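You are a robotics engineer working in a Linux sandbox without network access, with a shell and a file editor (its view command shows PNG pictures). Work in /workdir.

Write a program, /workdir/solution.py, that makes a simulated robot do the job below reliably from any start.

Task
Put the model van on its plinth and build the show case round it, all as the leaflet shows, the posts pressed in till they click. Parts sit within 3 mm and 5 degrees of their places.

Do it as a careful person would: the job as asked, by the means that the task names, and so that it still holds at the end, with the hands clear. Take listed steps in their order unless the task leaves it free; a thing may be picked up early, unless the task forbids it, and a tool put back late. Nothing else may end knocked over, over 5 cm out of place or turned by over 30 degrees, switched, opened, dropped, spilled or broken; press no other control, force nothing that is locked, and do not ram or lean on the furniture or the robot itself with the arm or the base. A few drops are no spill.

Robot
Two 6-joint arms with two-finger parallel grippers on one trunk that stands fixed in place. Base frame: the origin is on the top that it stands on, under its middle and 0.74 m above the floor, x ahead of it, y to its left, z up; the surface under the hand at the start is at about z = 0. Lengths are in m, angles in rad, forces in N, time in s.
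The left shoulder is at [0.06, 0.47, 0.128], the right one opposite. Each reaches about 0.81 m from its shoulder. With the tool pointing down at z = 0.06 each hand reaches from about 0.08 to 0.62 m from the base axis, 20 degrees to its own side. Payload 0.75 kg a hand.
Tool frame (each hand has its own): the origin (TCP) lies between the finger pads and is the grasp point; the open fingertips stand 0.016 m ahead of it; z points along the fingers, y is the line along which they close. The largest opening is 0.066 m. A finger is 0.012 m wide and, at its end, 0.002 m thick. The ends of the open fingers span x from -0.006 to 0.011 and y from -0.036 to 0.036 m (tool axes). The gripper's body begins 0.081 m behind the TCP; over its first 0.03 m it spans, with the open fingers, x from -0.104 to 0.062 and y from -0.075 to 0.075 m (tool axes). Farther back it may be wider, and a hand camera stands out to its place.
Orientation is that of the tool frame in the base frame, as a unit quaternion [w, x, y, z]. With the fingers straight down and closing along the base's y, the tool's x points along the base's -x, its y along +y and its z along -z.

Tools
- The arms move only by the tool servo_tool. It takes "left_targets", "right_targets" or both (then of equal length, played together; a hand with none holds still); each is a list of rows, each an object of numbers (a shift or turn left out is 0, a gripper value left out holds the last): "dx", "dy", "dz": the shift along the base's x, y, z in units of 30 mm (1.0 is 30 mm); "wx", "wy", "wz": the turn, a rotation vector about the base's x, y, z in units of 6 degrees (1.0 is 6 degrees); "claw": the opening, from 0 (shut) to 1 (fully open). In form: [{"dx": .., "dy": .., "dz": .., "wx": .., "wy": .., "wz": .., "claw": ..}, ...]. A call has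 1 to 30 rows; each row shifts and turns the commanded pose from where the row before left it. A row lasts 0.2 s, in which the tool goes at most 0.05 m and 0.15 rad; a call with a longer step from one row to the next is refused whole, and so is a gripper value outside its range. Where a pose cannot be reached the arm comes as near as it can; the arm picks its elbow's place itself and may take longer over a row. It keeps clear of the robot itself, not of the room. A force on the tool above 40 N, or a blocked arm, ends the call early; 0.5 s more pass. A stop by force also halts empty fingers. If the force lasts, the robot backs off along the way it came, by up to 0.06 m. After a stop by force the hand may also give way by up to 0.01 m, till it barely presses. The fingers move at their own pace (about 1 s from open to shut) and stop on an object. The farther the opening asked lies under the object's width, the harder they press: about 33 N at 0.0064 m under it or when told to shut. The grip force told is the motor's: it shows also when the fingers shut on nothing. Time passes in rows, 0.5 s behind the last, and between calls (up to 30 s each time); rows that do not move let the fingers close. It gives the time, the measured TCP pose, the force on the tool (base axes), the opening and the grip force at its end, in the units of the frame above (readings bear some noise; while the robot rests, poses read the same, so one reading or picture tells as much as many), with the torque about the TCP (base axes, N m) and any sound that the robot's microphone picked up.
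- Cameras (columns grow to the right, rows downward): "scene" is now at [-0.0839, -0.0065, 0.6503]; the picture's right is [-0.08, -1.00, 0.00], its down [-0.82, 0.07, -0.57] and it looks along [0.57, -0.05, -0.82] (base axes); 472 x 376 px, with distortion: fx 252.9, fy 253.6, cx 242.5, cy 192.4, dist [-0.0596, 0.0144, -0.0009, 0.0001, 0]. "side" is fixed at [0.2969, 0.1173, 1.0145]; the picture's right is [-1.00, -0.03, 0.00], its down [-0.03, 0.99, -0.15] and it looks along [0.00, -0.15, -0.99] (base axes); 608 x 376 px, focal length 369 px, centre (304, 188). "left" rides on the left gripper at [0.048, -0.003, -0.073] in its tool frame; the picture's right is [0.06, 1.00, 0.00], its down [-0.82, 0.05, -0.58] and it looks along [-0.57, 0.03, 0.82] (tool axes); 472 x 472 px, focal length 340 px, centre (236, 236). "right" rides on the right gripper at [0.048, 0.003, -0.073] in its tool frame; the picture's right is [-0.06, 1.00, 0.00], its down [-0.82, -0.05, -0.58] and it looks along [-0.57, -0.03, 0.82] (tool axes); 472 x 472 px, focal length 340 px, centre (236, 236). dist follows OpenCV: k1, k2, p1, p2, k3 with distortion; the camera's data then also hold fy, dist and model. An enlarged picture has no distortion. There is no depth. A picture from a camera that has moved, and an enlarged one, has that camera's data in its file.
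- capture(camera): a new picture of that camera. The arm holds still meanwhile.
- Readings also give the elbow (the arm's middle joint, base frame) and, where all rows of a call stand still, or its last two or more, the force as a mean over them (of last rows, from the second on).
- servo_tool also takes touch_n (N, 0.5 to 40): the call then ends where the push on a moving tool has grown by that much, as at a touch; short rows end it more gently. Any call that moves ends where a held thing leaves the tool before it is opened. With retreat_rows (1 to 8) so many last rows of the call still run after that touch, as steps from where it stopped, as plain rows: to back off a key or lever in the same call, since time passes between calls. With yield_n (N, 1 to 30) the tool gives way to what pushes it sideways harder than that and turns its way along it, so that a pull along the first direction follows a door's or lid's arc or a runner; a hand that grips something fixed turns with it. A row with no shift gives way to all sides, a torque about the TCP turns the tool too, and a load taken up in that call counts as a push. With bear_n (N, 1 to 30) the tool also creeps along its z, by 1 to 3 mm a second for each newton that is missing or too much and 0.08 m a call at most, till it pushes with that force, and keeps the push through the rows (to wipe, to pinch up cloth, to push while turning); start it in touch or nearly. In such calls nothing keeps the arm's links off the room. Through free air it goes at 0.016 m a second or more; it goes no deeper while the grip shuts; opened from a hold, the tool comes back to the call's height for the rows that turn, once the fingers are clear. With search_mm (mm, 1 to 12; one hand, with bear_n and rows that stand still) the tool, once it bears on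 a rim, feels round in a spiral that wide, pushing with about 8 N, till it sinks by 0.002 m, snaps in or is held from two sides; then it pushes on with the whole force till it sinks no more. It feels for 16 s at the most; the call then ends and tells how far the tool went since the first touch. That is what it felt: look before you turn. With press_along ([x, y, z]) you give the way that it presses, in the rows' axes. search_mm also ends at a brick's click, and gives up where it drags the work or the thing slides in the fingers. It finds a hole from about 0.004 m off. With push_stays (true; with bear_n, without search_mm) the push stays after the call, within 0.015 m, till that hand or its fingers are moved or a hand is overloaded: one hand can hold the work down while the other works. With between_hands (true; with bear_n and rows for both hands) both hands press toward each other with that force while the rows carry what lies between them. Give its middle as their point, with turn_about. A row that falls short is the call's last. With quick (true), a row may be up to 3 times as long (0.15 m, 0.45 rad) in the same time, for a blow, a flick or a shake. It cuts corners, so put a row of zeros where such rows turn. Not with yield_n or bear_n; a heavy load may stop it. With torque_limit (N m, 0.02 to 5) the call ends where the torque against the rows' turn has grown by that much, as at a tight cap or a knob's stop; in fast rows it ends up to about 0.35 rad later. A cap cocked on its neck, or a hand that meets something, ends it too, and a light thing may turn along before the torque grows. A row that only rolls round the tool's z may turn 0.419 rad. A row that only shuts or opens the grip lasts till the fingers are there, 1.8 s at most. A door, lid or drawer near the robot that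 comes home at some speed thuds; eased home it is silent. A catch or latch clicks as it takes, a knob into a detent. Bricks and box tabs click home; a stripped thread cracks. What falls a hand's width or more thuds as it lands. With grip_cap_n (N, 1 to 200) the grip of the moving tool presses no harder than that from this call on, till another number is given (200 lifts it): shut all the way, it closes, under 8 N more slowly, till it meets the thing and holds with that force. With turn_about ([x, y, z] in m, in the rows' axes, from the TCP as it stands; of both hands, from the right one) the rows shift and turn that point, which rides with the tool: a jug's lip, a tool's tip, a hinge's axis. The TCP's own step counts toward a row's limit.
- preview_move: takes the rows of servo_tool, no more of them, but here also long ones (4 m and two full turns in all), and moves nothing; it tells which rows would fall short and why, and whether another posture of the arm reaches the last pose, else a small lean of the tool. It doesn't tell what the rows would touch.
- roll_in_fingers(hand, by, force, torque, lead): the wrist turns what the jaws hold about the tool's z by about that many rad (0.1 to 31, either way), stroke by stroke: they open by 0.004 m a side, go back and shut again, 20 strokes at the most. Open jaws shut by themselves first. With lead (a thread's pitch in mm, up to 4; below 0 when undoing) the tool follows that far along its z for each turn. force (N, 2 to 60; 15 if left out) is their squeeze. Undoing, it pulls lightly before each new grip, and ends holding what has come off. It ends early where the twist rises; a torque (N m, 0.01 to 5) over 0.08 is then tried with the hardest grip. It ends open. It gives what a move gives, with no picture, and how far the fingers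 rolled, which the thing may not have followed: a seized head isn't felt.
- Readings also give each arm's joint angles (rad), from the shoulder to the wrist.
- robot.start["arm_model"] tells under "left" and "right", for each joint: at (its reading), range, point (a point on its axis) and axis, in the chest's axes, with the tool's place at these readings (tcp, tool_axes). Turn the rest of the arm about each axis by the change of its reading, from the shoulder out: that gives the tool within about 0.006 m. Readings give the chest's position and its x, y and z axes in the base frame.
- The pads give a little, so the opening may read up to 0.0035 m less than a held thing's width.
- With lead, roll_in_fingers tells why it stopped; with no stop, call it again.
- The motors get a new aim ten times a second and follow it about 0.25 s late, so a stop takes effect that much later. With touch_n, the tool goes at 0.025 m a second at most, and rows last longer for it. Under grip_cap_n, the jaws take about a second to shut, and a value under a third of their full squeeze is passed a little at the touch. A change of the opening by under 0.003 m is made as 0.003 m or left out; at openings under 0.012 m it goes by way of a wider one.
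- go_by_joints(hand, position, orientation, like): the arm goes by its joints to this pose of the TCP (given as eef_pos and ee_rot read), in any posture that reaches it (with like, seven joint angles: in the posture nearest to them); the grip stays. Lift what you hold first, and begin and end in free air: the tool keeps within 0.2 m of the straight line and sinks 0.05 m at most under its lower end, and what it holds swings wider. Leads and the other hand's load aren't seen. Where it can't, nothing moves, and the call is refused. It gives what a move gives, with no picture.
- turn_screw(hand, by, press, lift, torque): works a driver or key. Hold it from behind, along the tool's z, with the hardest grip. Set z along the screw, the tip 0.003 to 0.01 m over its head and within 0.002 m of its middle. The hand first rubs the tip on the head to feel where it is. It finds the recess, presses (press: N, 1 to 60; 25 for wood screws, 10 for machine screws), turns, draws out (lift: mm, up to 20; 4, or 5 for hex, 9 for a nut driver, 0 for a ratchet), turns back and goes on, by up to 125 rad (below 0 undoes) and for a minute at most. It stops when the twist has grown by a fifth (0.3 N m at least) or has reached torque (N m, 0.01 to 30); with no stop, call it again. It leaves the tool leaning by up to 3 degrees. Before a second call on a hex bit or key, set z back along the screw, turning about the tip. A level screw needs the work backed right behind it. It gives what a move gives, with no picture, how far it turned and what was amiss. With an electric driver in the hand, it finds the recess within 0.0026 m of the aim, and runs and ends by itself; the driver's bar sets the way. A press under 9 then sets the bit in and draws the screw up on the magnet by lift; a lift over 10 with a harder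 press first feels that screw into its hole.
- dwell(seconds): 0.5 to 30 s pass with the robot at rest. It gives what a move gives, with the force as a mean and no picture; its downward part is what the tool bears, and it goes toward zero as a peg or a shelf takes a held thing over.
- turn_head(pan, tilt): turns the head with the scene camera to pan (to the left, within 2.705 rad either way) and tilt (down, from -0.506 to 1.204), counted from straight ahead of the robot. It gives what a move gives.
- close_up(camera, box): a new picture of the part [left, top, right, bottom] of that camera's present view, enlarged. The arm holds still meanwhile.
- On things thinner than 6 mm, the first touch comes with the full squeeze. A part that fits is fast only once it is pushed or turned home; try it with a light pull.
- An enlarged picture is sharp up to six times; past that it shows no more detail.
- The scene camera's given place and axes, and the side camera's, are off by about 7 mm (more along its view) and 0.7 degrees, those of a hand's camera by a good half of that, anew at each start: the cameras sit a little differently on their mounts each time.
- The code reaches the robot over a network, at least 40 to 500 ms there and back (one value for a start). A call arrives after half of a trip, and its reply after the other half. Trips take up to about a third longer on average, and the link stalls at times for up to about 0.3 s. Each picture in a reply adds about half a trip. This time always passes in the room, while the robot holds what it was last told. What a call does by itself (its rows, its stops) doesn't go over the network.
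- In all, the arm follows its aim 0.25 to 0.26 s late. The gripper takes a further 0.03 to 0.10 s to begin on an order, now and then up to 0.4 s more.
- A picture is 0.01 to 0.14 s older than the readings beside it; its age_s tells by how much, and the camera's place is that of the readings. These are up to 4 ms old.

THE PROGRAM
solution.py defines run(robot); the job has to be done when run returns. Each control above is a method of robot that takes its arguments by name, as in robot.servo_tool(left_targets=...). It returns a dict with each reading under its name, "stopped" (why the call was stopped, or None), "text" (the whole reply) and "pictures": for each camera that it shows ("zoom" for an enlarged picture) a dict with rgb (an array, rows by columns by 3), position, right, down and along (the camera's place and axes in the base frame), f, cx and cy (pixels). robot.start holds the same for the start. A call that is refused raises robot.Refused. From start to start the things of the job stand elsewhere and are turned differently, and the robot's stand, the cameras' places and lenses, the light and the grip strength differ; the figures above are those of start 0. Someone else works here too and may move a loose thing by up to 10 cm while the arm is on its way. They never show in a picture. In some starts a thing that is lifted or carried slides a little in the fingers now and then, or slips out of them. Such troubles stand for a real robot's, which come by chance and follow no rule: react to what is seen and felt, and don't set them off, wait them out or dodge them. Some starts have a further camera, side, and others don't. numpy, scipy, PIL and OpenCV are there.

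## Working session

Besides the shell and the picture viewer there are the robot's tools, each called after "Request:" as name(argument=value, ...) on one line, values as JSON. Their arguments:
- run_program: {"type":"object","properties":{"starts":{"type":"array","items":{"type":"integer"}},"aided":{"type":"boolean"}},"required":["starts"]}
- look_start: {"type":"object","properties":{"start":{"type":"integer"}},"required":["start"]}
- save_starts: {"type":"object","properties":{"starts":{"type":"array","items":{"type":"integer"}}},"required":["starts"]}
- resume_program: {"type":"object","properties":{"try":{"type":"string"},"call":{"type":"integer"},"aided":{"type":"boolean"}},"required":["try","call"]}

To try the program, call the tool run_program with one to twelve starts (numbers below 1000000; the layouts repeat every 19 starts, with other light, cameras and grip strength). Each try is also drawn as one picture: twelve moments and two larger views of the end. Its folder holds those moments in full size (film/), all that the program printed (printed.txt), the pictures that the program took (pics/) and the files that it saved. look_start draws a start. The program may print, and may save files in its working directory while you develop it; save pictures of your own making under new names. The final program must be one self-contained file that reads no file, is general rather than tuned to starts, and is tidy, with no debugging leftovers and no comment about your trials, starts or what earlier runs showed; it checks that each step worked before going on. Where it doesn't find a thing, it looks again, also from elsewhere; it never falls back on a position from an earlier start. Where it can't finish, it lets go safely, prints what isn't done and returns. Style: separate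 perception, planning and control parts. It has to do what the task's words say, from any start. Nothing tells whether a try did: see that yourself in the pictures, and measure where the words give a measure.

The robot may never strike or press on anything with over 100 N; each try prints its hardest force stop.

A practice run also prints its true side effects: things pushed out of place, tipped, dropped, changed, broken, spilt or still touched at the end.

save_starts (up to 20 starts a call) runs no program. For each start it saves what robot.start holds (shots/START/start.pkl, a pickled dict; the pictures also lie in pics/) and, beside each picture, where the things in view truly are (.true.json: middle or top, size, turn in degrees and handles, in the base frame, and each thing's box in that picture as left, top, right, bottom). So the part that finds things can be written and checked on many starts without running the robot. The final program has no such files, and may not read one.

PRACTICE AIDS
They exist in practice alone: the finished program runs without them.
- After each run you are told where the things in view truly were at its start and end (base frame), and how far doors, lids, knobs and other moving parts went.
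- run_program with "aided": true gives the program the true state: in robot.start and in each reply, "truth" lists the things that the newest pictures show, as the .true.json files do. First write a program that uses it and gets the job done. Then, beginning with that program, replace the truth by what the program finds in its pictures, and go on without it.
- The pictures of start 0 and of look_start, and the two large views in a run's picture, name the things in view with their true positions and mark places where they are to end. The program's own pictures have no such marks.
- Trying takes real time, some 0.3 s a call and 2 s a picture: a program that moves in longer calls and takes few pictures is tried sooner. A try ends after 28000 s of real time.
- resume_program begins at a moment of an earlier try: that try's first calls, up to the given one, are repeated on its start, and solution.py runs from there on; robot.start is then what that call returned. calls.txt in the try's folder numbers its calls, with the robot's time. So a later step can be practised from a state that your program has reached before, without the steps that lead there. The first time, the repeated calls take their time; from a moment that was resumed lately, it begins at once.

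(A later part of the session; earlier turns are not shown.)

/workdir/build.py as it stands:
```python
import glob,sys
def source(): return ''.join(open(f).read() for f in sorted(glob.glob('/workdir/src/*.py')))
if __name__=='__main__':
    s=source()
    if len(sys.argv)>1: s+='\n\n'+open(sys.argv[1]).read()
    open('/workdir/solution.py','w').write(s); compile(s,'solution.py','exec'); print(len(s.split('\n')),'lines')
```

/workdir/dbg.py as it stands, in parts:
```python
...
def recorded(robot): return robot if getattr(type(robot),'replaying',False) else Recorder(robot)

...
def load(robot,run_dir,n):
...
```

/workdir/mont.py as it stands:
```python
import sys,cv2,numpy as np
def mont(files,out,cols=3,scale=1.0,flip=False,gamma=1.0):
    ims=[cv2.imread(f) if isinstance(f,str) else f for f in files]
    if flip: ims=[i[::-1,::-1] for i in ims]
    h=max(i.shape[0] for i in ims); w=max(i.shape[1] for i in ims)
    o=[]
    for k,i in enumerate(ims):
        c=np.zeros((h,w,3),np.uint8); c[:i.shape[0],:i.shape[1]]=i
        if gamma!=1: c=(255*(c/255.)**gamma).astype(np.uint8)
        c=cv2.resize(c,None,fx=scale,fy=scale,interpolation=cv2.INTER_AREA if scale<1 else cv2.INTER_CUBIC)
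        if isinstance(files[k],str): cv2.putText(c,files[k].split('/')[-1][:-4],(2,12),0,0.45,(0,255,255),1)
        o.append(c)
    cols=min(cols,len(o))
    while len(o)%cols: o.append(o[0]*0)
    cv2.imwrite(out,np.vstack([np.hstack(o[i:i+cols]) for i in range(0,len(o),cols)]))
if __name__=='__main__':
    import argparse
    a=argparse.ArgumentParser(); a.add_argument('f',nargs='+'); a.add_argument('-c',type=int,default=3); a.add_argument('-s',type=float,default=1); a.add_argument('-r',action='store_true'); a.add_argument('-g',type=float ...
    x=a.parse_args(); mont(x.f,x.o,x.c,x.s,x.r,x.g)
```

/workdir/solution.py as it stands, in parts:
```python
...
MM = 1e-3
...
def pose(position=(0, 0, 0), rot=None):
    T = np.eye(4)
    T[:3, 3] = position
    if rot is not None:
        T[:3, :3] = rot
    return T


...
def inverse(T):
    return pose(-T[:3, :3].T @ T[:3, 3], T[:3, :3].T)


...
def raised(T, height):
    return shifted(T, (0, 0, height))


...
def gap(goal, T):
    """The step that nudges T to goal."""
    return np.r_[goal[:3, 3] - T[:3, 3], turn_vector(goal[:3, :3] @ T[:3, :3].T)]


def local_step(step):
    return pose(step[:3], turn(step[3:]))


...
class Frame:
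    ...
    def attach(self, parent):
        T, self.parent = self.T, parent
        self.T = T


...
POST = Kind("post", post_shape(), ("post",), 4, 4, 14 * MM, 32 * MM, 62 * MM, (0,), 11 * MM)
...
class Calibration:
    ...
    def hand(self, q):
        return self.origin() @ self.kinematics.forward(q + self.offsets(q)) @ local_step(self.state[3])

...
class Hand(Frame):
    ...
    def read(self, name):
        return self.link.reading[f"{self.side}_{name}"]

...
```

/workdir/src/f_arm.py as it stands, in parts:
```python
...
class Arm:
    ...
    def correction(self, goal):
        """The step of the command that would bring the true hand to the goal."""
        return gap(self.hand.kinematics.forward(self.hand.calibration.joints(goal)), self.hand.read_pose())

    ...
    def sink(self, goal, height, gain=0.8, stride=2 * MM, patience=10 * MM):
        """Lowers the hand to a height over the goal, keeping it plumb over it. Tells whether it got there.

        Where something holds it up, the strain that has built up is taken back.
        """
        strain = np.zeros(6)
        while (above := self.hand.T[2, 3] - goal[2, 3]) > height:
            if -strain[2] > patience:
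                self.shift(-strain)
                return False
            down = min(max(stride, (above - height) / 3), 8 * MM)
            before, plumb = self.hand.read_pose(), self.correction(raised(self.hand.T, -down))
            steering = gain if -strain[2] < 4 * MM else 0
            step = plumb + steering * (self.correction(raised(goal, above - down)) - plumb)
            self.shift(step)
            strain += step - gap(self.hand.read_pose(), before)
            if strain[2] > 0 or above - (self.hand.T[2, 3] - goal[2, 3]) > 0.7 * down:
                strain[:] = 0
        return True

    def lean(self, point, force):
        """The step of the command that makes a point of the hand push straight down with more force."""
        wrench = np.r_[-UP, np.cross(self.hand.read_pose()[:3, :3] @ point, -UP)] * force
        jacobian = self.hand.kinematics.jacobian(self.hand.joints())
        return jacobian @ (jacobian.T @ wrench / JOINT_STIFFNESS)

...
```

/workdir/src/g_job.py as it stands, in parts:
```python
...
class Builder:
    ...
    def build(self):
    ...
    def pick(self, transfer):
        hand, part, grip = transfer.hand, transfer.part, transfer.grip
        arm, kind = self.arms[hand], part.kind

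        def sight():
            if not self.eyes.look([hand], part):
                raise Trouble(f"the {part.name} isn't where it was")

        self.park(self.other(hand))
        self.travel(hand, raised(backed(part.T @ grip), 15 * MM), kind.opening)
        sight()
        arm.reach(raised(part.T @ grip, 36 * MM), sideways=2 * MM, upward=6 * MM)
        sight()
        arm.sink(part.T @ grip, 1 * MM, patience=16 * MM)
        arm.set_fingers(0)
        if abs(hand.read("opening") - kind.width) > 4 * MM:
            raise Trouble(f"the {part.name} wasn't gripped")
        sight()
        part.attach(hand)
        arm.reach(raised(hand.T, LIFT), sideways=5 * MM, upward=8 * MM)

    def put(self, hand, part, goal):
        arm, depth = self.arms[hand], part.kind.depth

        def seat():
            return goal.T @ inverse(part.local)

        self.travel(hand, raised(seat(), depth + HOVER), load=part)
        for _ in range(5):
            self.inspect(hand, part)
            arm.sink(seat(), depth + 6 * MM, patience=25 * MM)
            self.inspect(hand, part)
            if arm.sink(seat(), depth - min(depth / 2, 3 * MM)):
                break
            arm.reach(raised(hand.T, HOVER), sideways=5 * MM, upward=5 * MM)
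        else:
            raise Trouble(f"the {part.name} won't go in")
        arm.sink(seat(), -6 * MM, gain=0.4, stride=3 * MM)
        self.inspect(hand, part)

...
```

```bash
cd /workdir && awk '/^#19/,/^#22/' runs/018_start6/o.txt | cut -c1-200; python mont.py runs/018_start6/L021*.jpg -c 1
```

```text
#19 look t=106 True [.81/226 .96/835 .95/481 .99/154 .94/1776] r[-0.2 0.4 0 0.1 0.1 -0.2] pl[0 0.1 0] part[-1.4 -0.1 0.6 0 -1.1 -0.1] off[-0.1 8.2 48.8 2.7 -0.7 0.4]
 c90 r n1 cmd[1 -4.5 -7.9 -2.2 0.5 -0.4] did[-0.5 -4.4 -3.8 -1.6 0.1 0] F[6 2 -1] op13.2 off[-0.7 2.1 45 1.1 -0.6 0.4]
 c91 r n1 cmd[-0.2 0.1 -7.9 0.1 0 0.1] did[1.1 -0.4 -2 0.1 -0.6 0] F[2 0 5] op13.2 off[1 1.7 42.9 1.2 -1.2 0.3]
 c92 r n1 cmd[-0.2 0.1 -7.9 0.1 0 0.1] did[-0.1 -0.5 -7.9 0.1 0 -0.1] F[3 1 5] op13.2 off[0.9 1.4 35 1.3 -1.2 0.2]
 c93 r n1 cmd[0.4 -0.2 -6 -1.1 0.9 -0.2] did[-0.2 -0.9 -6.7 -0.9 0.9 -0.3] F[-1 -2 3] op13.2 off[-0.2 -0.5 28.3 0.4 -0.3 -0.1]
 c94 r n1 cmd[0.4 0.7 -3.8 -0.3 0.3 0.1] did[-0.5 -0.9 -6 -0.5 0.7 0] F[-6 -5 1] op13.2 off[-1.4 -2 22.3 -0.1 0.4 -0.1]
 c95 r n1 cmd[0.7 1.6 -2 0.1 -0.3 0.1] did[0.2 0.3 -2.8 -0.3 0.3 -0.1] F[-9 -5 0] op13.2 off[-1.5 -1.9 19.5 -0.4 0.7 -0.3]
 c96 r n1 cmd[0.5 1.4 -2 0.3 -0.5 0.2] did[0.8 1.8 -2.2 0.2 -0.5 0.6] F[-7 -5 1] op13.2 off[-0.2 0.1 17.3 -0.1 0.2 0.3]
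 c97 r n1 cmd[-0.1 -0.1 -1.9 0.1 -0.1 -0.2] did[3.1 1 0.5 0.4 -1.1 -0.1] F[4 0 3] op13.2 off[4.1 1.5 17.7 0.2 -0.9 0.2]
 c98 r n1 cmd[-2.5 -1.1 -2 -0.2 0.7 -0.1] did[-2 -0.5 -2.4 -0.1 0.4 -0.4] F[3 2 3] op13.2 off[1.6 0.9 15.4 0.1 -0.5 -0.3]
#20 look t=117 True [.82/154 .88/914 .94/527 .97/143 .90/1728] r[0.1 -1.2 -0.7 0 0 0] pl[0 0 -0] part[-0.8 0 0 0 -0.3 0.1] off[1.6 0.4 15.2 0.4 -0.4 -0.3]
 c102 r n1 cmd[-0.9 0 -2.4 -0.4 0.3 0.2] did[-1.2 -0.3 -1.1 -0.1 0.3 0.2] F[-1 -1 3] op13.2 off[0.1 0 14.1 0.4 -0.1 -0.1]
 c103 r n1 cmd[0 0.3 -2 -0.3 0.1 0.1] did[-0.9 -0.1 -2.7 -0.5 0.4 0] F[-3 -3 4] op13.2 off[-1.2 -0.6 11.4 -0.1 0.3 -0.1]
 c104 r n1 cmd[0.7 0.5 -2 0.1 -0.2 0.1] did[0.7 0.2 -1.8 0.1 -0.3 0.4] F[-3 -3 3] op13.2 off[-0.3 -0.4 9.6 -0.1 0 0.3]
 c105 r n1 cmd[0.2 0.3 -2 0.1 0 -0.2] did[0.1 0 -1.9 -0.1 0.1 0] F[-4 -2 3] op13.2 off[-0.2 -0.5 7.7 -0.2 0.1 0.3]
 c106 r n1 cmd[0 0.2 -4.5 0.1 0 -0.1] did[1 1 -3 0 0 -0.6] F[0 -1 5] op13.2 off[0.8 0.5 4.7 -0.1 0 -0.3]
 c107 r n1 cmd[-0.4 -0.2 -3.5 0.1 0 0.1] did[-0.2 0.4 -1.2 0.1 -0.1 0] F[1 -2 9] op13.2 off[0.7 0.9 3.5 0 -0.1 -0.2]
 c108 r n1 cmd[-0.3 -0.3 -3.1 0 0 0.1] did[0.6 1 -0.2 0.7 0.1 -0.1] F[-6 -6 13] op13.2 off[1.3 2.7 3.3 0.7 0 -0.3]
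 c109 r n1 cmd[-0.1 0.1 -3.1 0 0 0] did[0.2 1.1 -0.3 0.4 0.2 -0.1] F[-6 -5 15] op13.2 off[1.3 4.2 3 1.1 0.2 -0.4]
 c110 r n1 cmd[-0.1 0.1 -3 0 0 0] did[0.2 0.4 -0.1 0.2 -0.1 0] F[-1 -5 19] op13.2 off[1.5 4.8 2.9 1.3 0.1 -0.4]
 c111 r n2 cmd[2.3 4.3 12.5 1.3 0 -0.8] did[0 0 0 0.2 -0.1 -0.1] F[-7 -5 6] op13.2 off[1.7 5 2.9 1.5 0 -0.5]
#21 look t=129 True [.85/138 .93/878 .95/528 .82/119 .98/131 .92/1666] r[0.3 -0.4 0.1 -0.1 0 0] pl[0.1 0.2 0] part[3.9 1.2 -3.1 -1.3 5.9 0.6] off[0.4 -0.7 2.4 -4.4 1.4 -0.1]
 c115 r n2 cmd[0 0 0 0 0 0] did[-0.1 -0.2 0.1 -0.1 0.2 0.1] F[1 -1 -1] op32.1 off[0.4 -0.7 2.4 -4.4 1.4 -0.1]
 c116 r n4 cmd[0.8 -0.6 39.6 -0.3 -0.1 -0.3] did[-2.9 0.2 26.9 -0.6 1.3 -0.2] F[0 1 -8] op32.1 off[0.4 -0.7 2.4 -4.4 1.4 -0.1]
 c117 r n2 cmd[3 -0.2 13 0.6 -1.3 0.2] did[3.2 1.6 12.4 0.8 -1.2 0.1] F[0 2 -7] op32.1 off[0.4 -0.7 2.4 -4.4 1.4 -0.1]
#22 look t=136 True [.85/268 .92/982 .94/525 .40/156 .99/149 .92/1923] r[0 0.3 0.5 0 0 -0.1] pl[0.2 0.2 0.1] part[-0.1 0.3 0.1 4.6 -1.6 -0.1] off[0.2 -0.5 2.5 0.1 -0.2 -0.3]
```

View /workdir/pics/m.png

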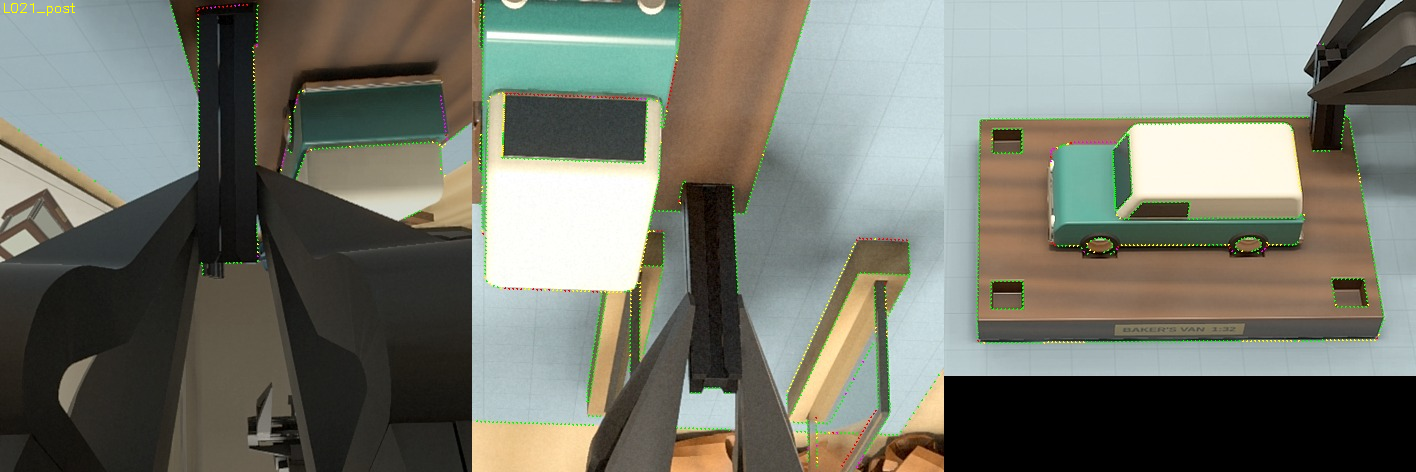

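```bash
cd /workdir && python - <<'E'
p='src/g_job.py'; s=open(p).read()
s=s.replace('''        sight()
        part.attach(hand)
''','''        drift = gap(inverse(hand.T) @ part.T @ grip, pose())
        part.parent, part.local = hand, local_step(drift * (1, 0, 1, 0, 1, 0)) @ inverse(grip)
''')
s=s.replace('''        arm.sink(seat(), -6 * MM, gain=0.4, stride=3 * MM)
''','''        arm.sink(seat(), (4 if part.kind is POST else 0.7) * MM, gain=0.5)
''')
open(p,'w').write(s)
p='src/f_arm.py'; s=open(p).read()
s=s.replace('''            steering = gain if -strain[2] < 4 * MM else 0
            step = plumb + steering * (self.correction(raised(goal, above - down)) - plumb)
''','''            step = plumb + gain * (self.correction(raised(goal, above - down)) - plumb)
            if -strain[2] > 4 * MM and down < 4 * MM:
                step = self.lean(np.zeros(3), 1)
                step *= down / -step[2]
''')
open(p,'w').write(s)
E
cat > res.sh <<'E'
#!/bin/bash
# res.sh RUN CALL : builds a solution.py that resumes from a saved state
cat > /tmp/res.py <<EOF
exec(open('/workdir/dbg.py').read())
def run(robot):
    b=load(recorded(robot),'$1',$2)
    ${3:-b.build()}
EOF
python build.py /tmp/res.py
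E
chmod +x res.sh; ./res.sh 018_start6 120
```

```text
1614 lines
```

Request:
resume_program(try="018_start6", call=120)

```text
start 6: the program ran to its end; ended at 948 s after 680 calls; force stops 0; side effects: none; picture: runs/019_start6/film.png
truly, at the start (base frame, m): model van middle [0.46, -0.07, 0.032], turned -87.0 degrees; long pane middle [0.368, -0.306, 0.04], turned -90.0 degrees; short pane middle [0.28, -0.248, 0.04], turned -90.0 degrees; long pane middle [0.453, -0.306, 0.04], turned -90.0 degrees; short pane middle [0.28, -0.37, 0.04], turned -90.0 degrees; case lid middle [0.248, 0.199, 0.023], turned 140.0 degrees; corner post middle [0.428, 0.241, 0.045], turned -90.0 degrees; corner post middle [0.428, 0.191, 0.045], turned -90.0 degrees; corner post middle [0.428, 0.141, 0.045], turned -90.0 degrees; corner post middle [0.428, 0.091, 0.045], turned -90.0 degrees; model plinth middle [0.338, -0.07, 0.018], turned -90.0 degrees; case board middle [0.358, -0.07, 0.011], turned -90.0 degrees; case leaflet middle [0.626, -0.068, 0.133], turned -90.0 degrees; orange t-shirt middle [0.531, -0.552, 0.044], its own corners (two of the hem, then the upper outer ends) [[0.523, -0.458, 0.003], [0.549, -0.562, 0.002], [0.402, -0.471, 0.012], [0.59, -0.483, 0.001]], the middle of its top edge [0.499, -0.662, 0.005], 12% lying open; polishing cloth middle [0.315, 0.457, 0.019], its own corners [[0.46, 0.417, 0.001], [0.338, 0.406, 0.001], [0.221, 0.558, 0.018], [0.314, 0.419, 0.042]], 23% lying open
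truly, at the end (base frame, m): model van middle [0.34, -0.067, 0.049], turned -92.0 degrees; long pane middle [0.384, -0.068, 0.059], turned -91.0 degrees; short pane middle [0.341, 0.013, 0.059], turned -1.0 degrees; long pane middle [0.294, -0.066, 0.059], turned -92.0 degrees; short pane middle [0.338, -0.147, 0.059], turned 179.0 degrees; case lid middle [0.339, -0.068, 0.099], turned 89.0 degrees; corner post middle [0.386, 0.012, 0.054], turned 178.0 degrees; corner post middle [0.296, 0.014, 0.054], turned 178.0 degrees; corner post middle [0.292, -0.146, 0.054], turned -92.0 degrees; corner post middle [0.382, -0.148, 0.054], turned -92.0 degrees; model plinth middle [0.339, -0.067, 0.018], turned -91.0 degrees; case board middle [0.358, -0.07, 0.011], turned -90.0 degrees; case leaflet middle [0.626, -0.068, 0.133], turned -90.0 degrees; orange t-shirt middle [0.531, -0.552, 0.044], its own corners (two of the hem, then the upper outer ends) [[0.523, -0.458, 0.003], [0.549, -0.562, 0.002], [0.402, -0.471, 0.012], [0.59, -0.483, 0.001]], the middle of its top edge [0.499, -0.662, 0.005], 12% lying open
lid: the lid is lost from sight
```

```bash
cd /workdir && grep -E '^(PICK|END|PRESS|TROU|RECO| !!)' runs/019_start6/o.txt | cut -c1-200; cp runs/019_start6/film.png pics/m.png
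```

```text
PICK post left cost 2.3 from [90 211 9] toolz [0 -0.62 -0.79]
END front right post True [0.2 -0.5 2.6 0 0.1 0]
PICK post left cost 0.2 from [90 311 9] toolz [0 -0.21 -0.98]
END back left post True [0.6 -0.2 2.4 0.2 -0.1 -0.3]
PICK post left cost 0.0 from [90 261 9] toolz [0 0 -1]
END front left post True [-0.3 -0.1 2.6 0.2 0 0.1]
PRESS back right post
 !! servo_tool t=340 None ['heard: snap']
END back right post True [0.2 -0.5 1.5 -0.7 -0.1 -0.5]
PRESS front right post
 !! servo_tool t=378 None ['heard: snap']
END front right post True [0 0.1 1.4 0 0 0.1]
PRESS back left post
 !! servo_tool t=418 None ['heard: snap']
END back left post True [0.1 0 1.3 0 0 0]
PRESS front left post
 !! servo_tool t=454 None ['heard: snap']
END front left post True [-0.1 0.2 1.5 0.1 0 0.1]
PICK long pane right cost 0.4 from [30 -236 9] toolz [0 0 -1]
END back pane True [0.9 0.1 0 -0.9 0 -0.2]
PICK short pane right cost 0.9 from [-58 -178 9] toolz [0.37 0 -0.93]
END left pane False [-2.7 11.6 6.5 -2.7 0.9 0.1]
PICK short pane left cost 0.5 from [-3 92 34] toolz [0.21 0 -0.98]
END left pane True [0.7 1.3 1.4 1.8 0.1 0.4]
PICK short pane right cost 0.1 from [-58 -300 9] toolz [0 0 -1]
END right pane True [0.9 0.3 1.3 0.3 0 0.1]
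PICK long pane right cost 0.1 from [115 -236 9] toolz [0 0 -1]
END front pane False [-2.4 0.4 -0.2 0.3 3.9 0.3]
PICK long pane right cost 0.1 from [-47 4 28] toolz [0 0 -1]
END front pane True [0.8 -0.6 0.7 0.4 -0.6 -0.1]
PICK lid left cost 0.9 from [-91 269 10] toolz [0.26 -0.27 -0.93]
 !! servo_tool t=883 stopped in row 8 (left hand): the held thing left the tool; the commanded pose is now the measured one ['heard: thud']
TROUBLE in put the lid is lost from sight
TROUBLE in install the lid is lost from sight
RECOVER
PICK lid left cost 0.9 from [-87 261 10] toolz [0.26 -0.27 -0.93]
END lid True [-0.5 -0.9 0.2 0.1 -0.1 0.1]
```

View /workdir/pics/m.png

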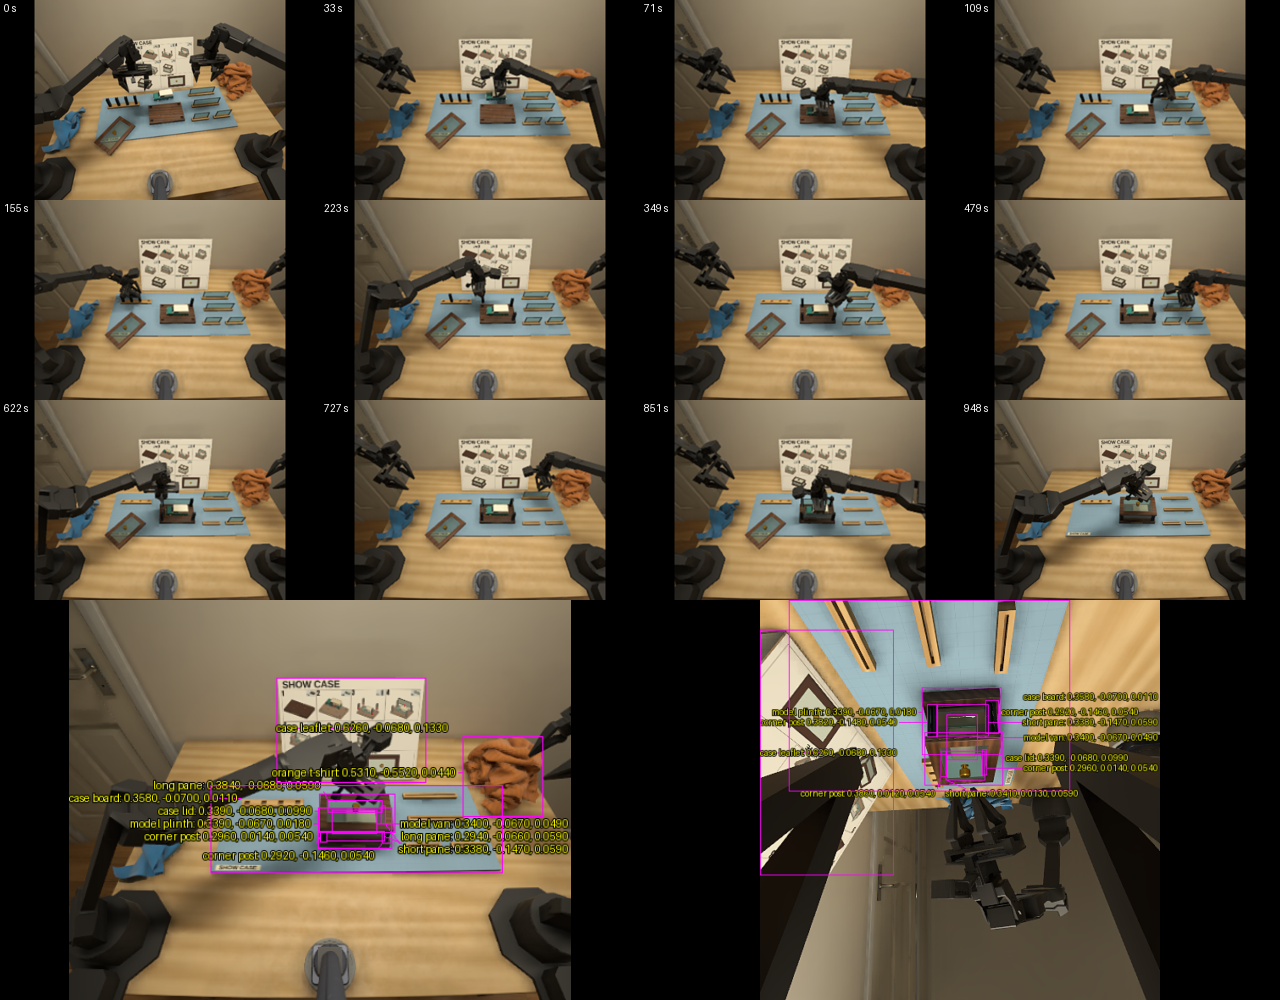

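```bash
cd /workdir && awk '/^PRESS front right/,/^END/' runs/019_start6/o.txt | cut -c1-190 | sed -n '1,3p;12,40p'; awk '/^PICK short pane right cost 0.9/,/^END/' runs/019_start6/o.txt | cut -c1-230 | awk '/saved picked/{f=1} f'
```

```text
PRESS front right post
 c297 r n7 cmd[-90.1 1 10 0.2 -0.2 0.7] did[-89.1 4.4 18.8 0.3 -0.4 0.4] F[8 11 2] op0.0 off[0.2 -0.5 2.6 0 0.1 0]
#23 look t=349 True [.80/130 .95/732 .94/545 .94/547 .94/547 .99/70 .93/1481] r[0.2 -1 -0.2 0.1 -0.3 0] pl[0.1 0.4 0.1] part[-0.1 0 0 -0.1 0 0.1] off[0.1 -0.4 2.6 -0.1 0.2 0.2]
 c309 r n1 cmd[0 -0.2 -2 0 0 0.1] did[-0.4 -0.7 -2.7 -0.1 -0.1 0.3] F[2 1 5] op0.0 off[0.1 -0.4 2.6 -0.1 0.2 0.2]
#24 look t=361 True [.82/77 .90/727 .93/483 .93/482 .94/477 1.00/47 .91/1338] r[0.3 -0.7 -0.5 -0.1 -0.2 0.1] pl[0.2 0.4 0.1] part[0 0.2 0 0.1 -0.2 0] off[0.1 -0.2 2.6 0 0 0.2]
 c313 r n1 cmd[0 1 -4.4 0.1 0.1 -0.2] did[0.5 1.8 -2 0.3 0 -0.1] F[1 2 5] op0.0 off[0.1 -0.2 2.6 0 0 0.2]
 c314 r n1 cmd[-0.4 -0.4 -3.7 -0.1 0.2 -0.1] did[-0.6 0.3 -2.4 0.1 0 0] F[3 3 8] op0.0 off[0.1 -0.2 2.6 0 0 0.2]
 c315 r n1 cmd[0.1 -0.7 -2.9 -0.2 0.1 -0.1] did[0.5 0.4 0 0.3 0 -0.4] F[2 2 12] op0.0 off[0.1 -0.2 2.6 0 0 0.2]
 c316 r n1 cmd[-1 -0.8 -2.9 -0.3 0.4 0] did[0.2 -0.1 -0.2 0 0 0] F[1 1 14] op0.0 off[0.1 -0.2 2.6 0 0 0.2]
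 c317 r n2 cmd[1.9 3.3 9.3 1.1 -0.8 0] did[-0.7 0.2 0.1 0 0.1 0.1] F[-2 -3 4] op0.0 off[0.1 -0.2 2.6 0 0 0.2]
#25 look t=369 True [.78/65 .88/673 .92/479 .92/479 .93/467 1.00/40 .90/1260] r[0.6 -1 -0.4 -0.1 -0.1 0] pl[0.2 0.5 0.1] part[0.2 0.4 0 -0.2 -0.1 0] off[0.3 0.3 2.5 -0.3 -0.1 0.1]
 c321 r n1 cmd[-0.8 -0.6 -2.3 -0.2 0.3 0] did[0.1 1.3 0.4 0.3 -0.1 0] F[-1 -2 5] op0.0 off[0.3 0.3 2.5 -0.3 -0.1 0.1]
 c322 r n1 cmd[-0.8 -0.6 -2.3 -0.2 0.3 0] did[-0.1 -0.1 -0.1 0 0 0] F[4 7 14] op0.0 off[0.3 0.3 2.5 -0.3 -0.1 0.1]
 c323 r n1 cmd[-0.8 -0.6 -2.3 -0.2 0.3 0] did[-0.2 -0.3 0 0 0 -0.2] F[2 3 11] op0.0 off[0.3 0.3 2.5 -0.3 -0.1 0.1]
 c324 r n1 cmd[-0.8 -0.6 -2.3 -0.2 0.3 0] did[-0.6 0.3 0 0.1 0.3 0.1] F[1 0 14] op0.0 off[0.3 0.3 2.5 -0.3 -0.1 0.1]
 c325 r n1 cmd[-0.7 -0.6 -2.3 -0.3 0.3 0] did[-0.1 0.2 -0.1 0.1 -0.1 -0.1] F[4 6 19] op0.0 off[0.3 0.3 2.5 -0.3 -0.1 0.1]
 !! servo_tool t=378 None ['heard: snap']
 c326 r n1 cmd[-0.7 -0.6 -2.3 -0.3 0.3 0] did[0 -1 -1.1 -0.3 0.2 0] F[-2 -3 19] op0.0 off[0.3 0.3 2.5 -0.3 -0.1 0.1]
 c327 r n2 cmd[4.7 3.6 13.6 1.5 -1.7 0.2] did[0.1 0.1 0.1 -0.2 -0.2 0] F[0 0 5] op0.0 off[0.3 0.3 2.5 -0.3 -0.1 0.1]
 c328 r n3 cmd[0.2 -0.2 25.1 0 -0.1 -0.2] did[-0.6 -1.3 14.1 -1.2 0.7 0.3] F[0 0 -7] op0.0 off[0.3 0.3 2.5 -0.3 -0.1 0.1]
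 c329 r n2 cmd[0.6 1.3 10.9 1.2 -0.7 -0.3] did[0.8 1.5 11.8 1.1 -0.5 -0.6] F[0 0 -7] op0.0 off[0.3 0.3 2.5 -0.3 -0.1 0.1]
#26 look t=381 True [.78/106 .90/743 .92/515 .92/515 .93/515 1.00/72 .90/1437] r[0.6 -0.6 -0.2 -0.1 -0.1 0] pl[0.2 0.5 0.1] part[-0.3 -0.2 -1.1 0.3 0.1 0] off[0 0.1 1.4 0 0 0.1]
END front right post True [0 0.1 1.4 0 0 0.1]
== saved picked at call 475
 c476 r n24 cmd[50.6 255 68.5 0.7 -0.7 87.9] did[59.5 259.5 69 1.8 2.1 89] F[6 13 5] op1.8 off[2.3 4 77.1 0.1 2.4 -0.3]
#43 look t=551 True [.85/348 .83/998 .94/449 .94/449 .94/440 .33/357 .79/341 .76/342 .89/2095] r[0.3 -1 -1.9 -0.2 -0.1 0.2] pl[-0.3 0.4 0.1] part[-5.8 0.1 3.7 -0.3 -1.7 -0.1] off[-1.4 2.7 69.8 -0.4 4.1 -0.2]
 c480 r n2 cmd[-2.1 -2.1 -1.6 0.4 -3.3 0.3] did[-2.5 -0.8 -9.3 -0.2 -2.7 0] F[10 24 3] op1.8 off[-1.1 1.7 60.5 -0.6 1.3 -0.2]
#44 look t=556 True [.90/323 .90/875 .95/366 .74/257 .76/264 .72/276 .89/1816] r[0.2 -1.2 -0.6 0 0 0] pl[-0.3 0.4 0.1] part[0.3 -0.1 0.2 0.1 0.5 0.1] off[-0.4 0.5 59.9 -0.5 0.8 -0.3]
 c484 r n1 cmd[-0.3 -0.8 -2 0.4 -0.7 0.3] did[-0.8 -0.3 -1.3 0.2 -0.5 0.2] F[10 24 3] op1.8 off[-0.6 0.5 58.6 -0.3 0.3 -0.1]
 c485 r n1 cmd[0.3 -0.6 -2 0.3 -0.2 0.1] did[-0.4 -0.1 -0.7 0.3 -0.4 0.4] F[9 24 3] op1.8 off[-0.7 0.7 57.9 -0.1 -0.1 0.3]
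 c486 r n1 cmd[0.4 -0.3 -8 0 0 -0.1] did[0.2 -0.2 -7.2 0 -0.1 -0.3] F[8 23 3] op1.8 off[-0.4 0.6 50.7 0 -0.2 0]
 c487 r n1 cmd[0.3 -0.2 -8 0 0.1 0.1] did[-0.3 -0.1 -6.6 0.2 0 0] F[8 20 2] op1.8 off[-0.7 0.7 44.1 0.2 -0.2 0]
 c488 r n1 cmd[0.4 -0.1 -8 -0.1 0.1 0.1] did[0.2 0 -7.6 0.2 -0.1 0] F[9 22 2] op1.8 off[-0.4 0.9 36.5 0.4 -0.3 -0.1]
 c489 r n1 cmd[0.3 -0.1 -8 -0.2 0.1 0.1] did[-0.2 -0.2 -5.5 0.1 -0.1 -0.1] F[8 21 4] op1.8 off[-0.5 0.8 31 0.6 -0.4 -0.2]
 c490 r n1 cmd[0.4 0 -8 -0.3 0.2 0.1] did[0 0.2 -4.9 0.3 0 0.4] F[7 15 4] op1.8 off[-0.4 1.3 26.1 0.8 -0.4 0.2]
 c491 r n1 cmd[0.4 -0.1 -8 -0.4 0.2 -0.1] did[0.2 -0.2 -1.3 0 0 0] F[-3 -10 -2] op1.8 off[-0.2 1.1 24.8 0.8 -0.4 0.2]
 c492 r n2 cmd[-1.2 0.3 12.3 1.3 -0.7 0.2] did[-0.1 0 -0.3 0 0 -0.1] F[8 19 1] op1.8 off[-0.4 1.1 24.5 0.9 -0.4 0]
#45 look t=568 True [.87/422 .90/627 .97/247 .57/161 .74/156 .70/153 .88/1452] r[0 -1.3 -0.5 0.1 0 0.2] pl[-0.4 0.2 0.1] part[-0.4 -0.2 1.3 -0.4 0.3 -0.4] off[-0.1 0.3 22.8 0.5 -0.6 0.4]
 c496 r n2 cmd[0 0 0 0 0 0] did[-0.8 -0.6 -2.1 -0.4 0 0.2] F[8 20 1] op19.8 off[-0.1 0.3 22.8 0.5 -0.6 0.4]
 c497 r n5 cmd[0 -0.6 40 0 0 -0.3] did[0.3 -0.4 35.5 -0.6 0 0.5] F[1 1 -7] op19.8 off[-0.1 0.3 22.8 0.5 -0.6 0.4]
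#46 look t=574 True [.91/351 .90/656 .96/372 .24/185 .33/186 .60/254 .86/1586] r[0.2 -1.1 0.1 0.3 0 -0.2] pl[-0.4 0.1 0.1] part[-2.5 11.2 -16.3 -3.2 1.5 -0.3] off[-2.7 11.6 6.5 -2.7 0.9 0.1]
END left pane False [-2.7 11.6 6.5 -2.7 0.9 0.1]
```

```bash
cd /workdir && python mont.py runs/019_start6/L045*.jpg runs/019_start6/L046*.jpg -c 1;  awk '/^PICK short pane left/,/^END/' runs/019_start6/o.txt | grep -v '^ c'| cut -c1-230
```

```text
PICK short pane left cost 0.5 from [-3 92 34] toolz [0.21 0 -0.98]
#47 look t=588 True [.80/340 .38/47 .63/81 .88/19 .80/365] l[1 -1 -0.7 0.3 0.2 0.1] part[-0.5 -7.2 -0.3 0 0 -0.4]
#48 look t=591 True [.90/310 .56/19 .82/22 .94/21 .89/333] l[0.8 -0.2 -1 0.1 0.1 -0.1] part[0 -1.1 -0.6 1.1 -0.1 0.3]
== saved picked at call 519
#49 look t=608 True [.73/460 .62/258 .92/575 .94/579 .93/571 .12/500 .86/529 .82/531 .85/1825] l[-0.1 -0.1 0.5 -0.2 0 -0.1] pl[0.7 2.2 -0.8] part[-0.9 0.8 5.9 -0.7 -0.7 -0.3] off[3.4 -4.1 80.1 -1.3 -1.2 1]
#50 look t=617 True [.84/454 .90/342 .94/609 .80/502 .80/504 .79/504 .90/1945] l[0.5 0.1 -2.2 0.1 0 0] pl[0.7 2.3 -1] part[0 0.4 0.1 -0.3 -0.5 -0.1] off[2.2 0.2 64.5 0.3 -0.7 0.3]
#51 look t=634 True [.85/294 .92/613 .94/530 .77/177 .90/198 .90/198 .92/1586] l[0 -0.5 -1.1 0.2 -0.1 0] pl[0.6 2.1 -1.1] part[-0.2 1 -2.1 -1.4 0.6 -0.3] off[0.7 1.2 1.4 1.6 0.3 0.7]
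#52 look t=642 True [.85/415 .89/603 .95/584 .92/221 .90/222 .91/222 .91/1811] l[0.2 -0.5 -0.2 0 0 0.1] pl[0.6 2 -1.1] part[0.1 0.1 -0.1 0.2 -0.2 -0.3] off[0.7 1.3 1.4 1.8 0.1 0.4]
END left pane True [0.7 1.3 1.4 1.8 0.1 0.4]
```

View /workdir/pics/m.png

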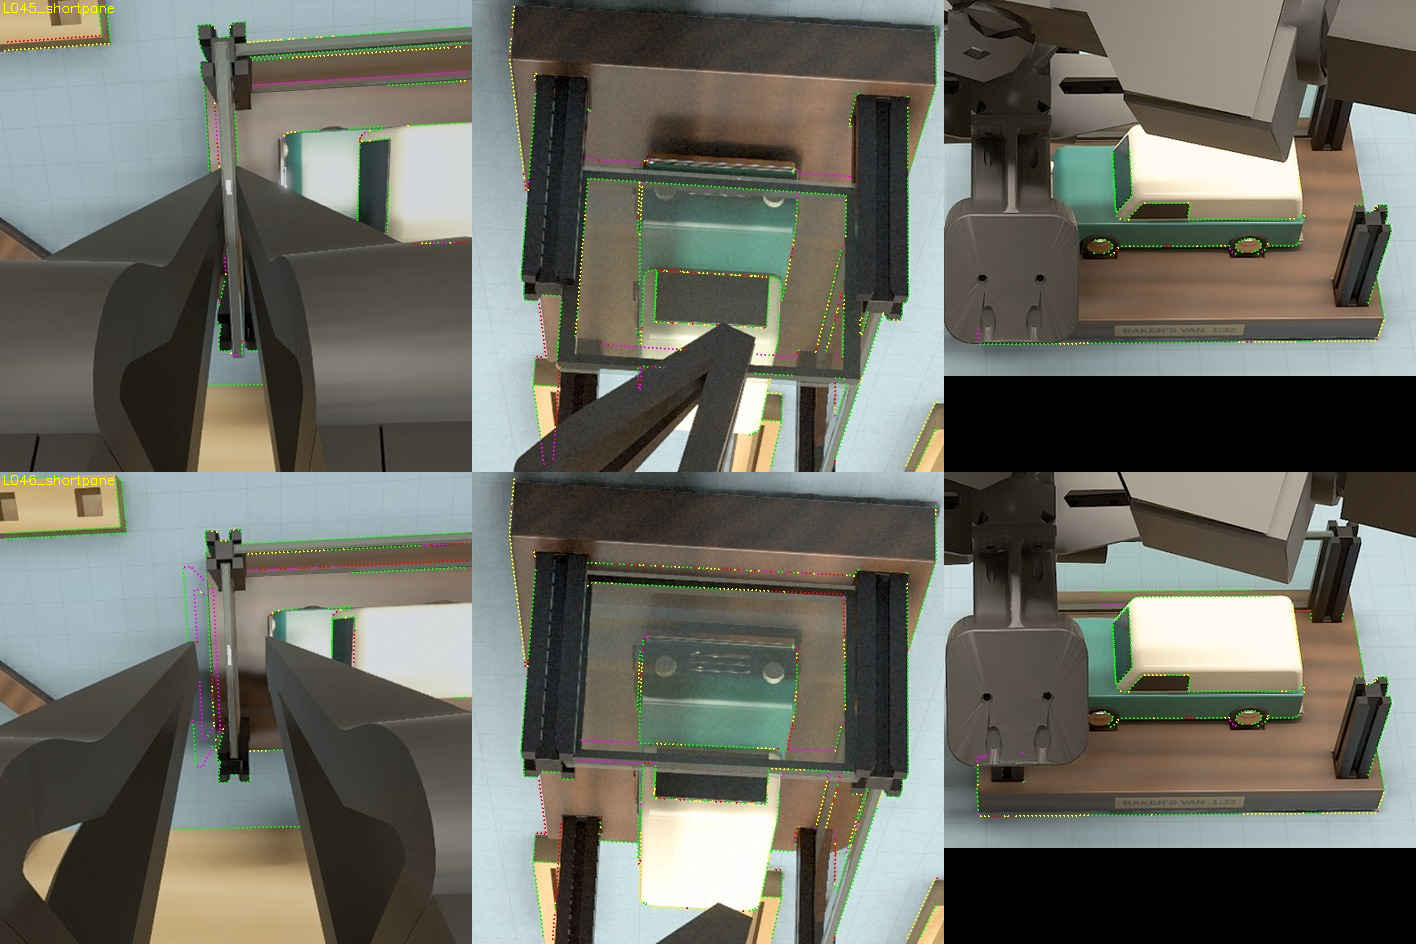

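```bash
cd /workdir && cat > rec.py <<'E'
import pickle,sys
def records(run):
    f=open(f'/workdir/runs/{run}/rec.pkl','rb'); out=[pickle.load(f)]
    while True:
        try: out.append(pickle.load(f))
        except EOFError: return out
E
python - <<'E'
from rec import *
R=records('019_start6')
for c in (488,489,490,491,492):
    n,a,r=R[c-120]; print(c,r['right_joint angles'],r['right_elbow'],r['right_eef_pos'],[l for l in r['text'].split('\n') if not l.startswith(('left_','right_','chest','head','t:'))])
print(R[0]['arm_model']['right']['range'])
E
grep -A2 'saved picked' runs/019_start6/o.txt | grep '^#' | sed 's/.*part/part/' ; awk '/^PICK long pane right cost 0.1 from .115/,/^END/' runs/019_start6/o.txt | grep -v '^ c'| cut -c1-230;  awk '/^PICK lid/,/^RECOVER/' runs/019_start6/o.txt | cut -c1-200 | sed -n '1,22p'
```

```text
488 [1.194, 0.607, 0.0, 1.07, -0.429, 1.321, -1.866] [0.1409, -0.2648, 0.3398] [0.3366, 0.0108, 0.1277] ["right joints allow a turn about the tool's z of: [4.887, -1.047]"]
489 [1.194, 0.607, 0.0, 1.091, -0.431, 1.299, -1.855] [0.1409, -0.2648, 0.3398] [0.3364, 0.0107, 0.1222] ["right joints allow a turn about the tool's z of: [4.887, -1.047]"]
490 [1.194, 0.607, 0.0, 1.108, -0.431, 1.279, -1.854] [0.141, -0.265, 0.3411] [0.3364, 0.011, 0.1173] ["right joints allow a turn about the tool's z of: [4.887, -1.047]"]
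491 [1.194, 0.607, 0.0, 1.112, -0.433, 1.274, -1.85] [0.1411, -0.2649, 0.34] [0.3366, 0.0108, 0.116] ["right joints allow a turn about the tool's z of: [4.887, -1.047]"]
492 [1.194, 0.607, 0.0, 1.112, -0.433, 1.274, -1.848] [0.1411, -0.2649, 0.34] [0.3365, 0.0108, 0.1157] ["right joints allow a turn about the tool's z of: [4.887, -1.047]"]
[[-3.05433, 3.05433], [-1.81514, 1.22173], [0.0, 0.0], [0.03491, 3.10669], [-3.05433, 3.05433], [-1.8326, 2.19911], [-3.05433, 3.05433]]
part[0.1 0.6 0.1 -0.3 0 0.5] off[10.2 -2.4 40.8 -0.7 -2.1 0.4]
part[-2.3 -0.4 0.5 0.4 -2.2 -0.3] off[4.2 -4.3 41.4 -4 2.1 0.2]
part[-1.1 -0.2 -0.4 0.3 -1.3 0] off[1.5 -4.6 45.4 -3 1.9 0.4]
part[-0.3 -0.3 2.7 0.5 0.4 0.1] off[4.1 2.6 78.8 -0.4 -1.4 0.2]
part[-5.8 0.1 3.7 -0.3 -1.7 -0.1] off[-1.4 2.7 69.8 -0.4 4.1 -0.2]
part[-0.9 0.8 5.9 -0.7 -0.7 -0.3] off[3.4 -4.1 80.1 -1.3 -1.2 1]
part[-1.9 -0.4 0 0.2 -1.3 -0.3] off[5.8 -4.7 76.2 -2.5 -1.2 0.5]
part[-0.5 0 0.2 -0.2 -0.5 -0.2] off[6.4 2.9 88 0.6 -1.8 -0.2]
part[-0.2 -0.1 -0.4 0 0.5 -0.1] off[-0.5 -0.1 76.8 -0.7 0.1 1.4]
part[-0.3 -0.3 -0.2 0.5 -0.9 -0.3] off[0.2 -5 13.4 -1.3 1.5 -0.4]
PICK long pane right cost 0.1 from [115 -236 9] toolz [0 0 -1]
#59 look t=722 True [.99/339 .98/126 .99/465] r[0.7 -0.5 0 0.2 -0.1 0.1] part[-0.2 0 0 0 -0.2 -0.4]
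#60 look t=725 True [.99/334 .57/87 .99/160 .99/493] r[0.5 -0.5 -0.4 0.1 -0.2 0] part[0.2 -0.3 0.1 -0.2 0.5 0.5]
== saved picked at call 633
#61 look t=744 True [.85/429 .85/737 .89/508 .89/509 .89/515 .79/394 .81/391 .82/391 .85/2056] r[-0.9 -0.8 0 -0.1 -0.2 0] pl[0.6 1.8 -1.1] part[-0.5 0 0.2 -0.2 -0.5 -0.2] off[6.4 2.9 88 0.6 -1.8 -0.2]
#62 look t=754 True [.79/385 .86/741 .88/411 .88/412 .88/413 .77/288 .82/281 .80/286 .84/1818] r[0.2 -0.3 -0.6 0 -0.1 0.1] pl[0.6 1.9 -1.1] part[-0.3 -0.2 0.5 0.3 -0.4 0] off[0.5 -0.8 64.6 0.2 -0.3 0.1]
#63 look t=777 True [.98/230 .85/778 .90/169 .90/169 .89/184 .53/123 .48/129 .64/96 .87/1277] r[0.6 -0.4 -0.9 0.1 -0.1 0.1] pl[0.9 2.3 -1.1] part[-1.8 -1.3 4.4 1 -1.4 -0.6] off[2.6 1.2 -1.8 1.8 -1.4 0.7]
#64 look t=785 True [.85/382 .83/851 .77/331 .77/331 .77/336 .45/184 .56/198 .64/235 .80/1788] r[0.3 -0.6 -0.2 0 0 0] pl[0.8 2.3 -1.1] part[-5 -0.8 1.6 -1.5 5.3 -0.3] off[-2.4 0.4 -0.2 0.3 3.9 0.3]
END front pane False [-2.4 0.4 -0.2 0.3 3.9 0.3]
PICK lid left cost 0.9 from [-91 269 10] toolz [0.26 -0.27 -0.93]
 c736 r n22 cmd[28 -385.3 127.8 35.6 3.4 -3.6] did[37.9 -382.1 145.1 38.1 -1 0.3] F[9 -2 3] op66.0 
 c737 l n23 cmd[-98.8 -121.1 -158.5 32.3 -8.7 86.7] did[-100.5 -114.2 -162.6 15.1 9.4 94.9] F[1 -1 5] op39.9 
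#71 look t=866 True [1.00/167 .95/310 .97/477] l[0.6 -0.7 -1.1 0.2 0.3 0] part[0 0.2 -0.2 -0.1 0 -0.1]
 c739 l n4 cmd[19.8 3.4 -33.3 -1.2 0.1 -0.4] did[18.9 3.9 -33 -1 -0.2 -0.4] F[1 -2 5] op39.9 
#72 look t=868 True [1.00/151 .92/309 .85/310 .85/310 .95/461] l[1.3 0.1 -0.6 0 0.2 0.1] part[-0.1 0.2 0.1 -0.1 0 0]
 c741 l n1 cmd[0.1 -0.1 -8.1 -0.4 0 0.1] did[-0.5 0.3 -6.6 -0.8 0.1 0.1] F[-2 -2 5] op39.9 
 c742 l n1 cmd[0.6 -0.4 -8.1 0.3 -0.1 0] did[1.1 0.6 -8.3 0.4 -0.3 0.2] F[1 -1 5] op39.9 
 c743 l n1 cmd[-0.3 -0.8 -6.6 0 0.1 -0.1] did[0.7 -0.3 -6 0 0 -0.1] F[1 -1 6] op39.9 
 c744 l n1 cmd[-0.8 -0.5 -4.5 0 0.1 -0.1] did[0.3 -0.6 -5.5 -0.1 -0.1 0.2] F[1 -2 6] op39.9 
 c745 l n1 cmd[-1 0 -2.7 0.1 0.2 -0.3] did[-1 -0.1 -3 0.4 0.1 -0.1] F[1 -1 6] op39.9 
 c746 l n1 cmd[-0.2 0 -2 -0.2 0.1 -0.1] did[-1 0.1 -1.8 -0.3 0.1 -0.3] F[1 -2 6] op39.9 
 c747 l n1 cmd[0.6 -0.1 -2 0 0 0.1] did[-0.4 -0.4 -2.5 0.1 0.2 -0.1] F[-1 0 5] op39.9 
 c748 l n1 cmd[0.9 0.2 -2 -0.1 -0.2 0.1] did[1.5 -1 -1.8 -0.2 -0.4 0] F[0 -1 5] op39.9 
 c749 l n2 cmd[0 0 0 0 0 0] did[0.4 0.3 -0.9 0.1 -0.3 0.1] F[1 0 4] op17.7 
 c750 l n3 cmd[0.9 0.5 28.3 0 -0.2 0.2] did[-2.9 4.7 18 1.7 0.9 -0.3] F[0 -1 -10] op17.7 
 c751 l n2 cmd[2.8 -4.6 10.2 -1.7 -0.8 0.3] did[2 -4.2 10.1 -1.8 -0.8 0.4] F[0 -1 -10] op17.7 
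== saved picked at call 751
 !! servo_tool t=883 stopped in row 8 (left hand): the held thing left the tool; the commanded pose is now the measured one ['heard: thud']
 c752 l n21 cmd[89.4 -266.4 68.8 1.1 -0.8 -49.6] did[7.3 -22 105.9 -1 -0.1 -2.9] F[1 1 -2] op0.0 off[-85.3 242.9 58.7 -1 0.7 48.5]
#73 look t=883 False [.00/0 .84/194 .84/347 .84/346 .84/340 .08/598 .13/573 .12/588 .87/759] l[0.2 -0.3 -0.5 -0.1 0 0] pl[0.9 3 -1.5] part[0 0 0 0 0 0] off[-84.9 242.7 58.3 -1.1 0.7 48.6]
TROUBLE in put the lid is lost from sight
```

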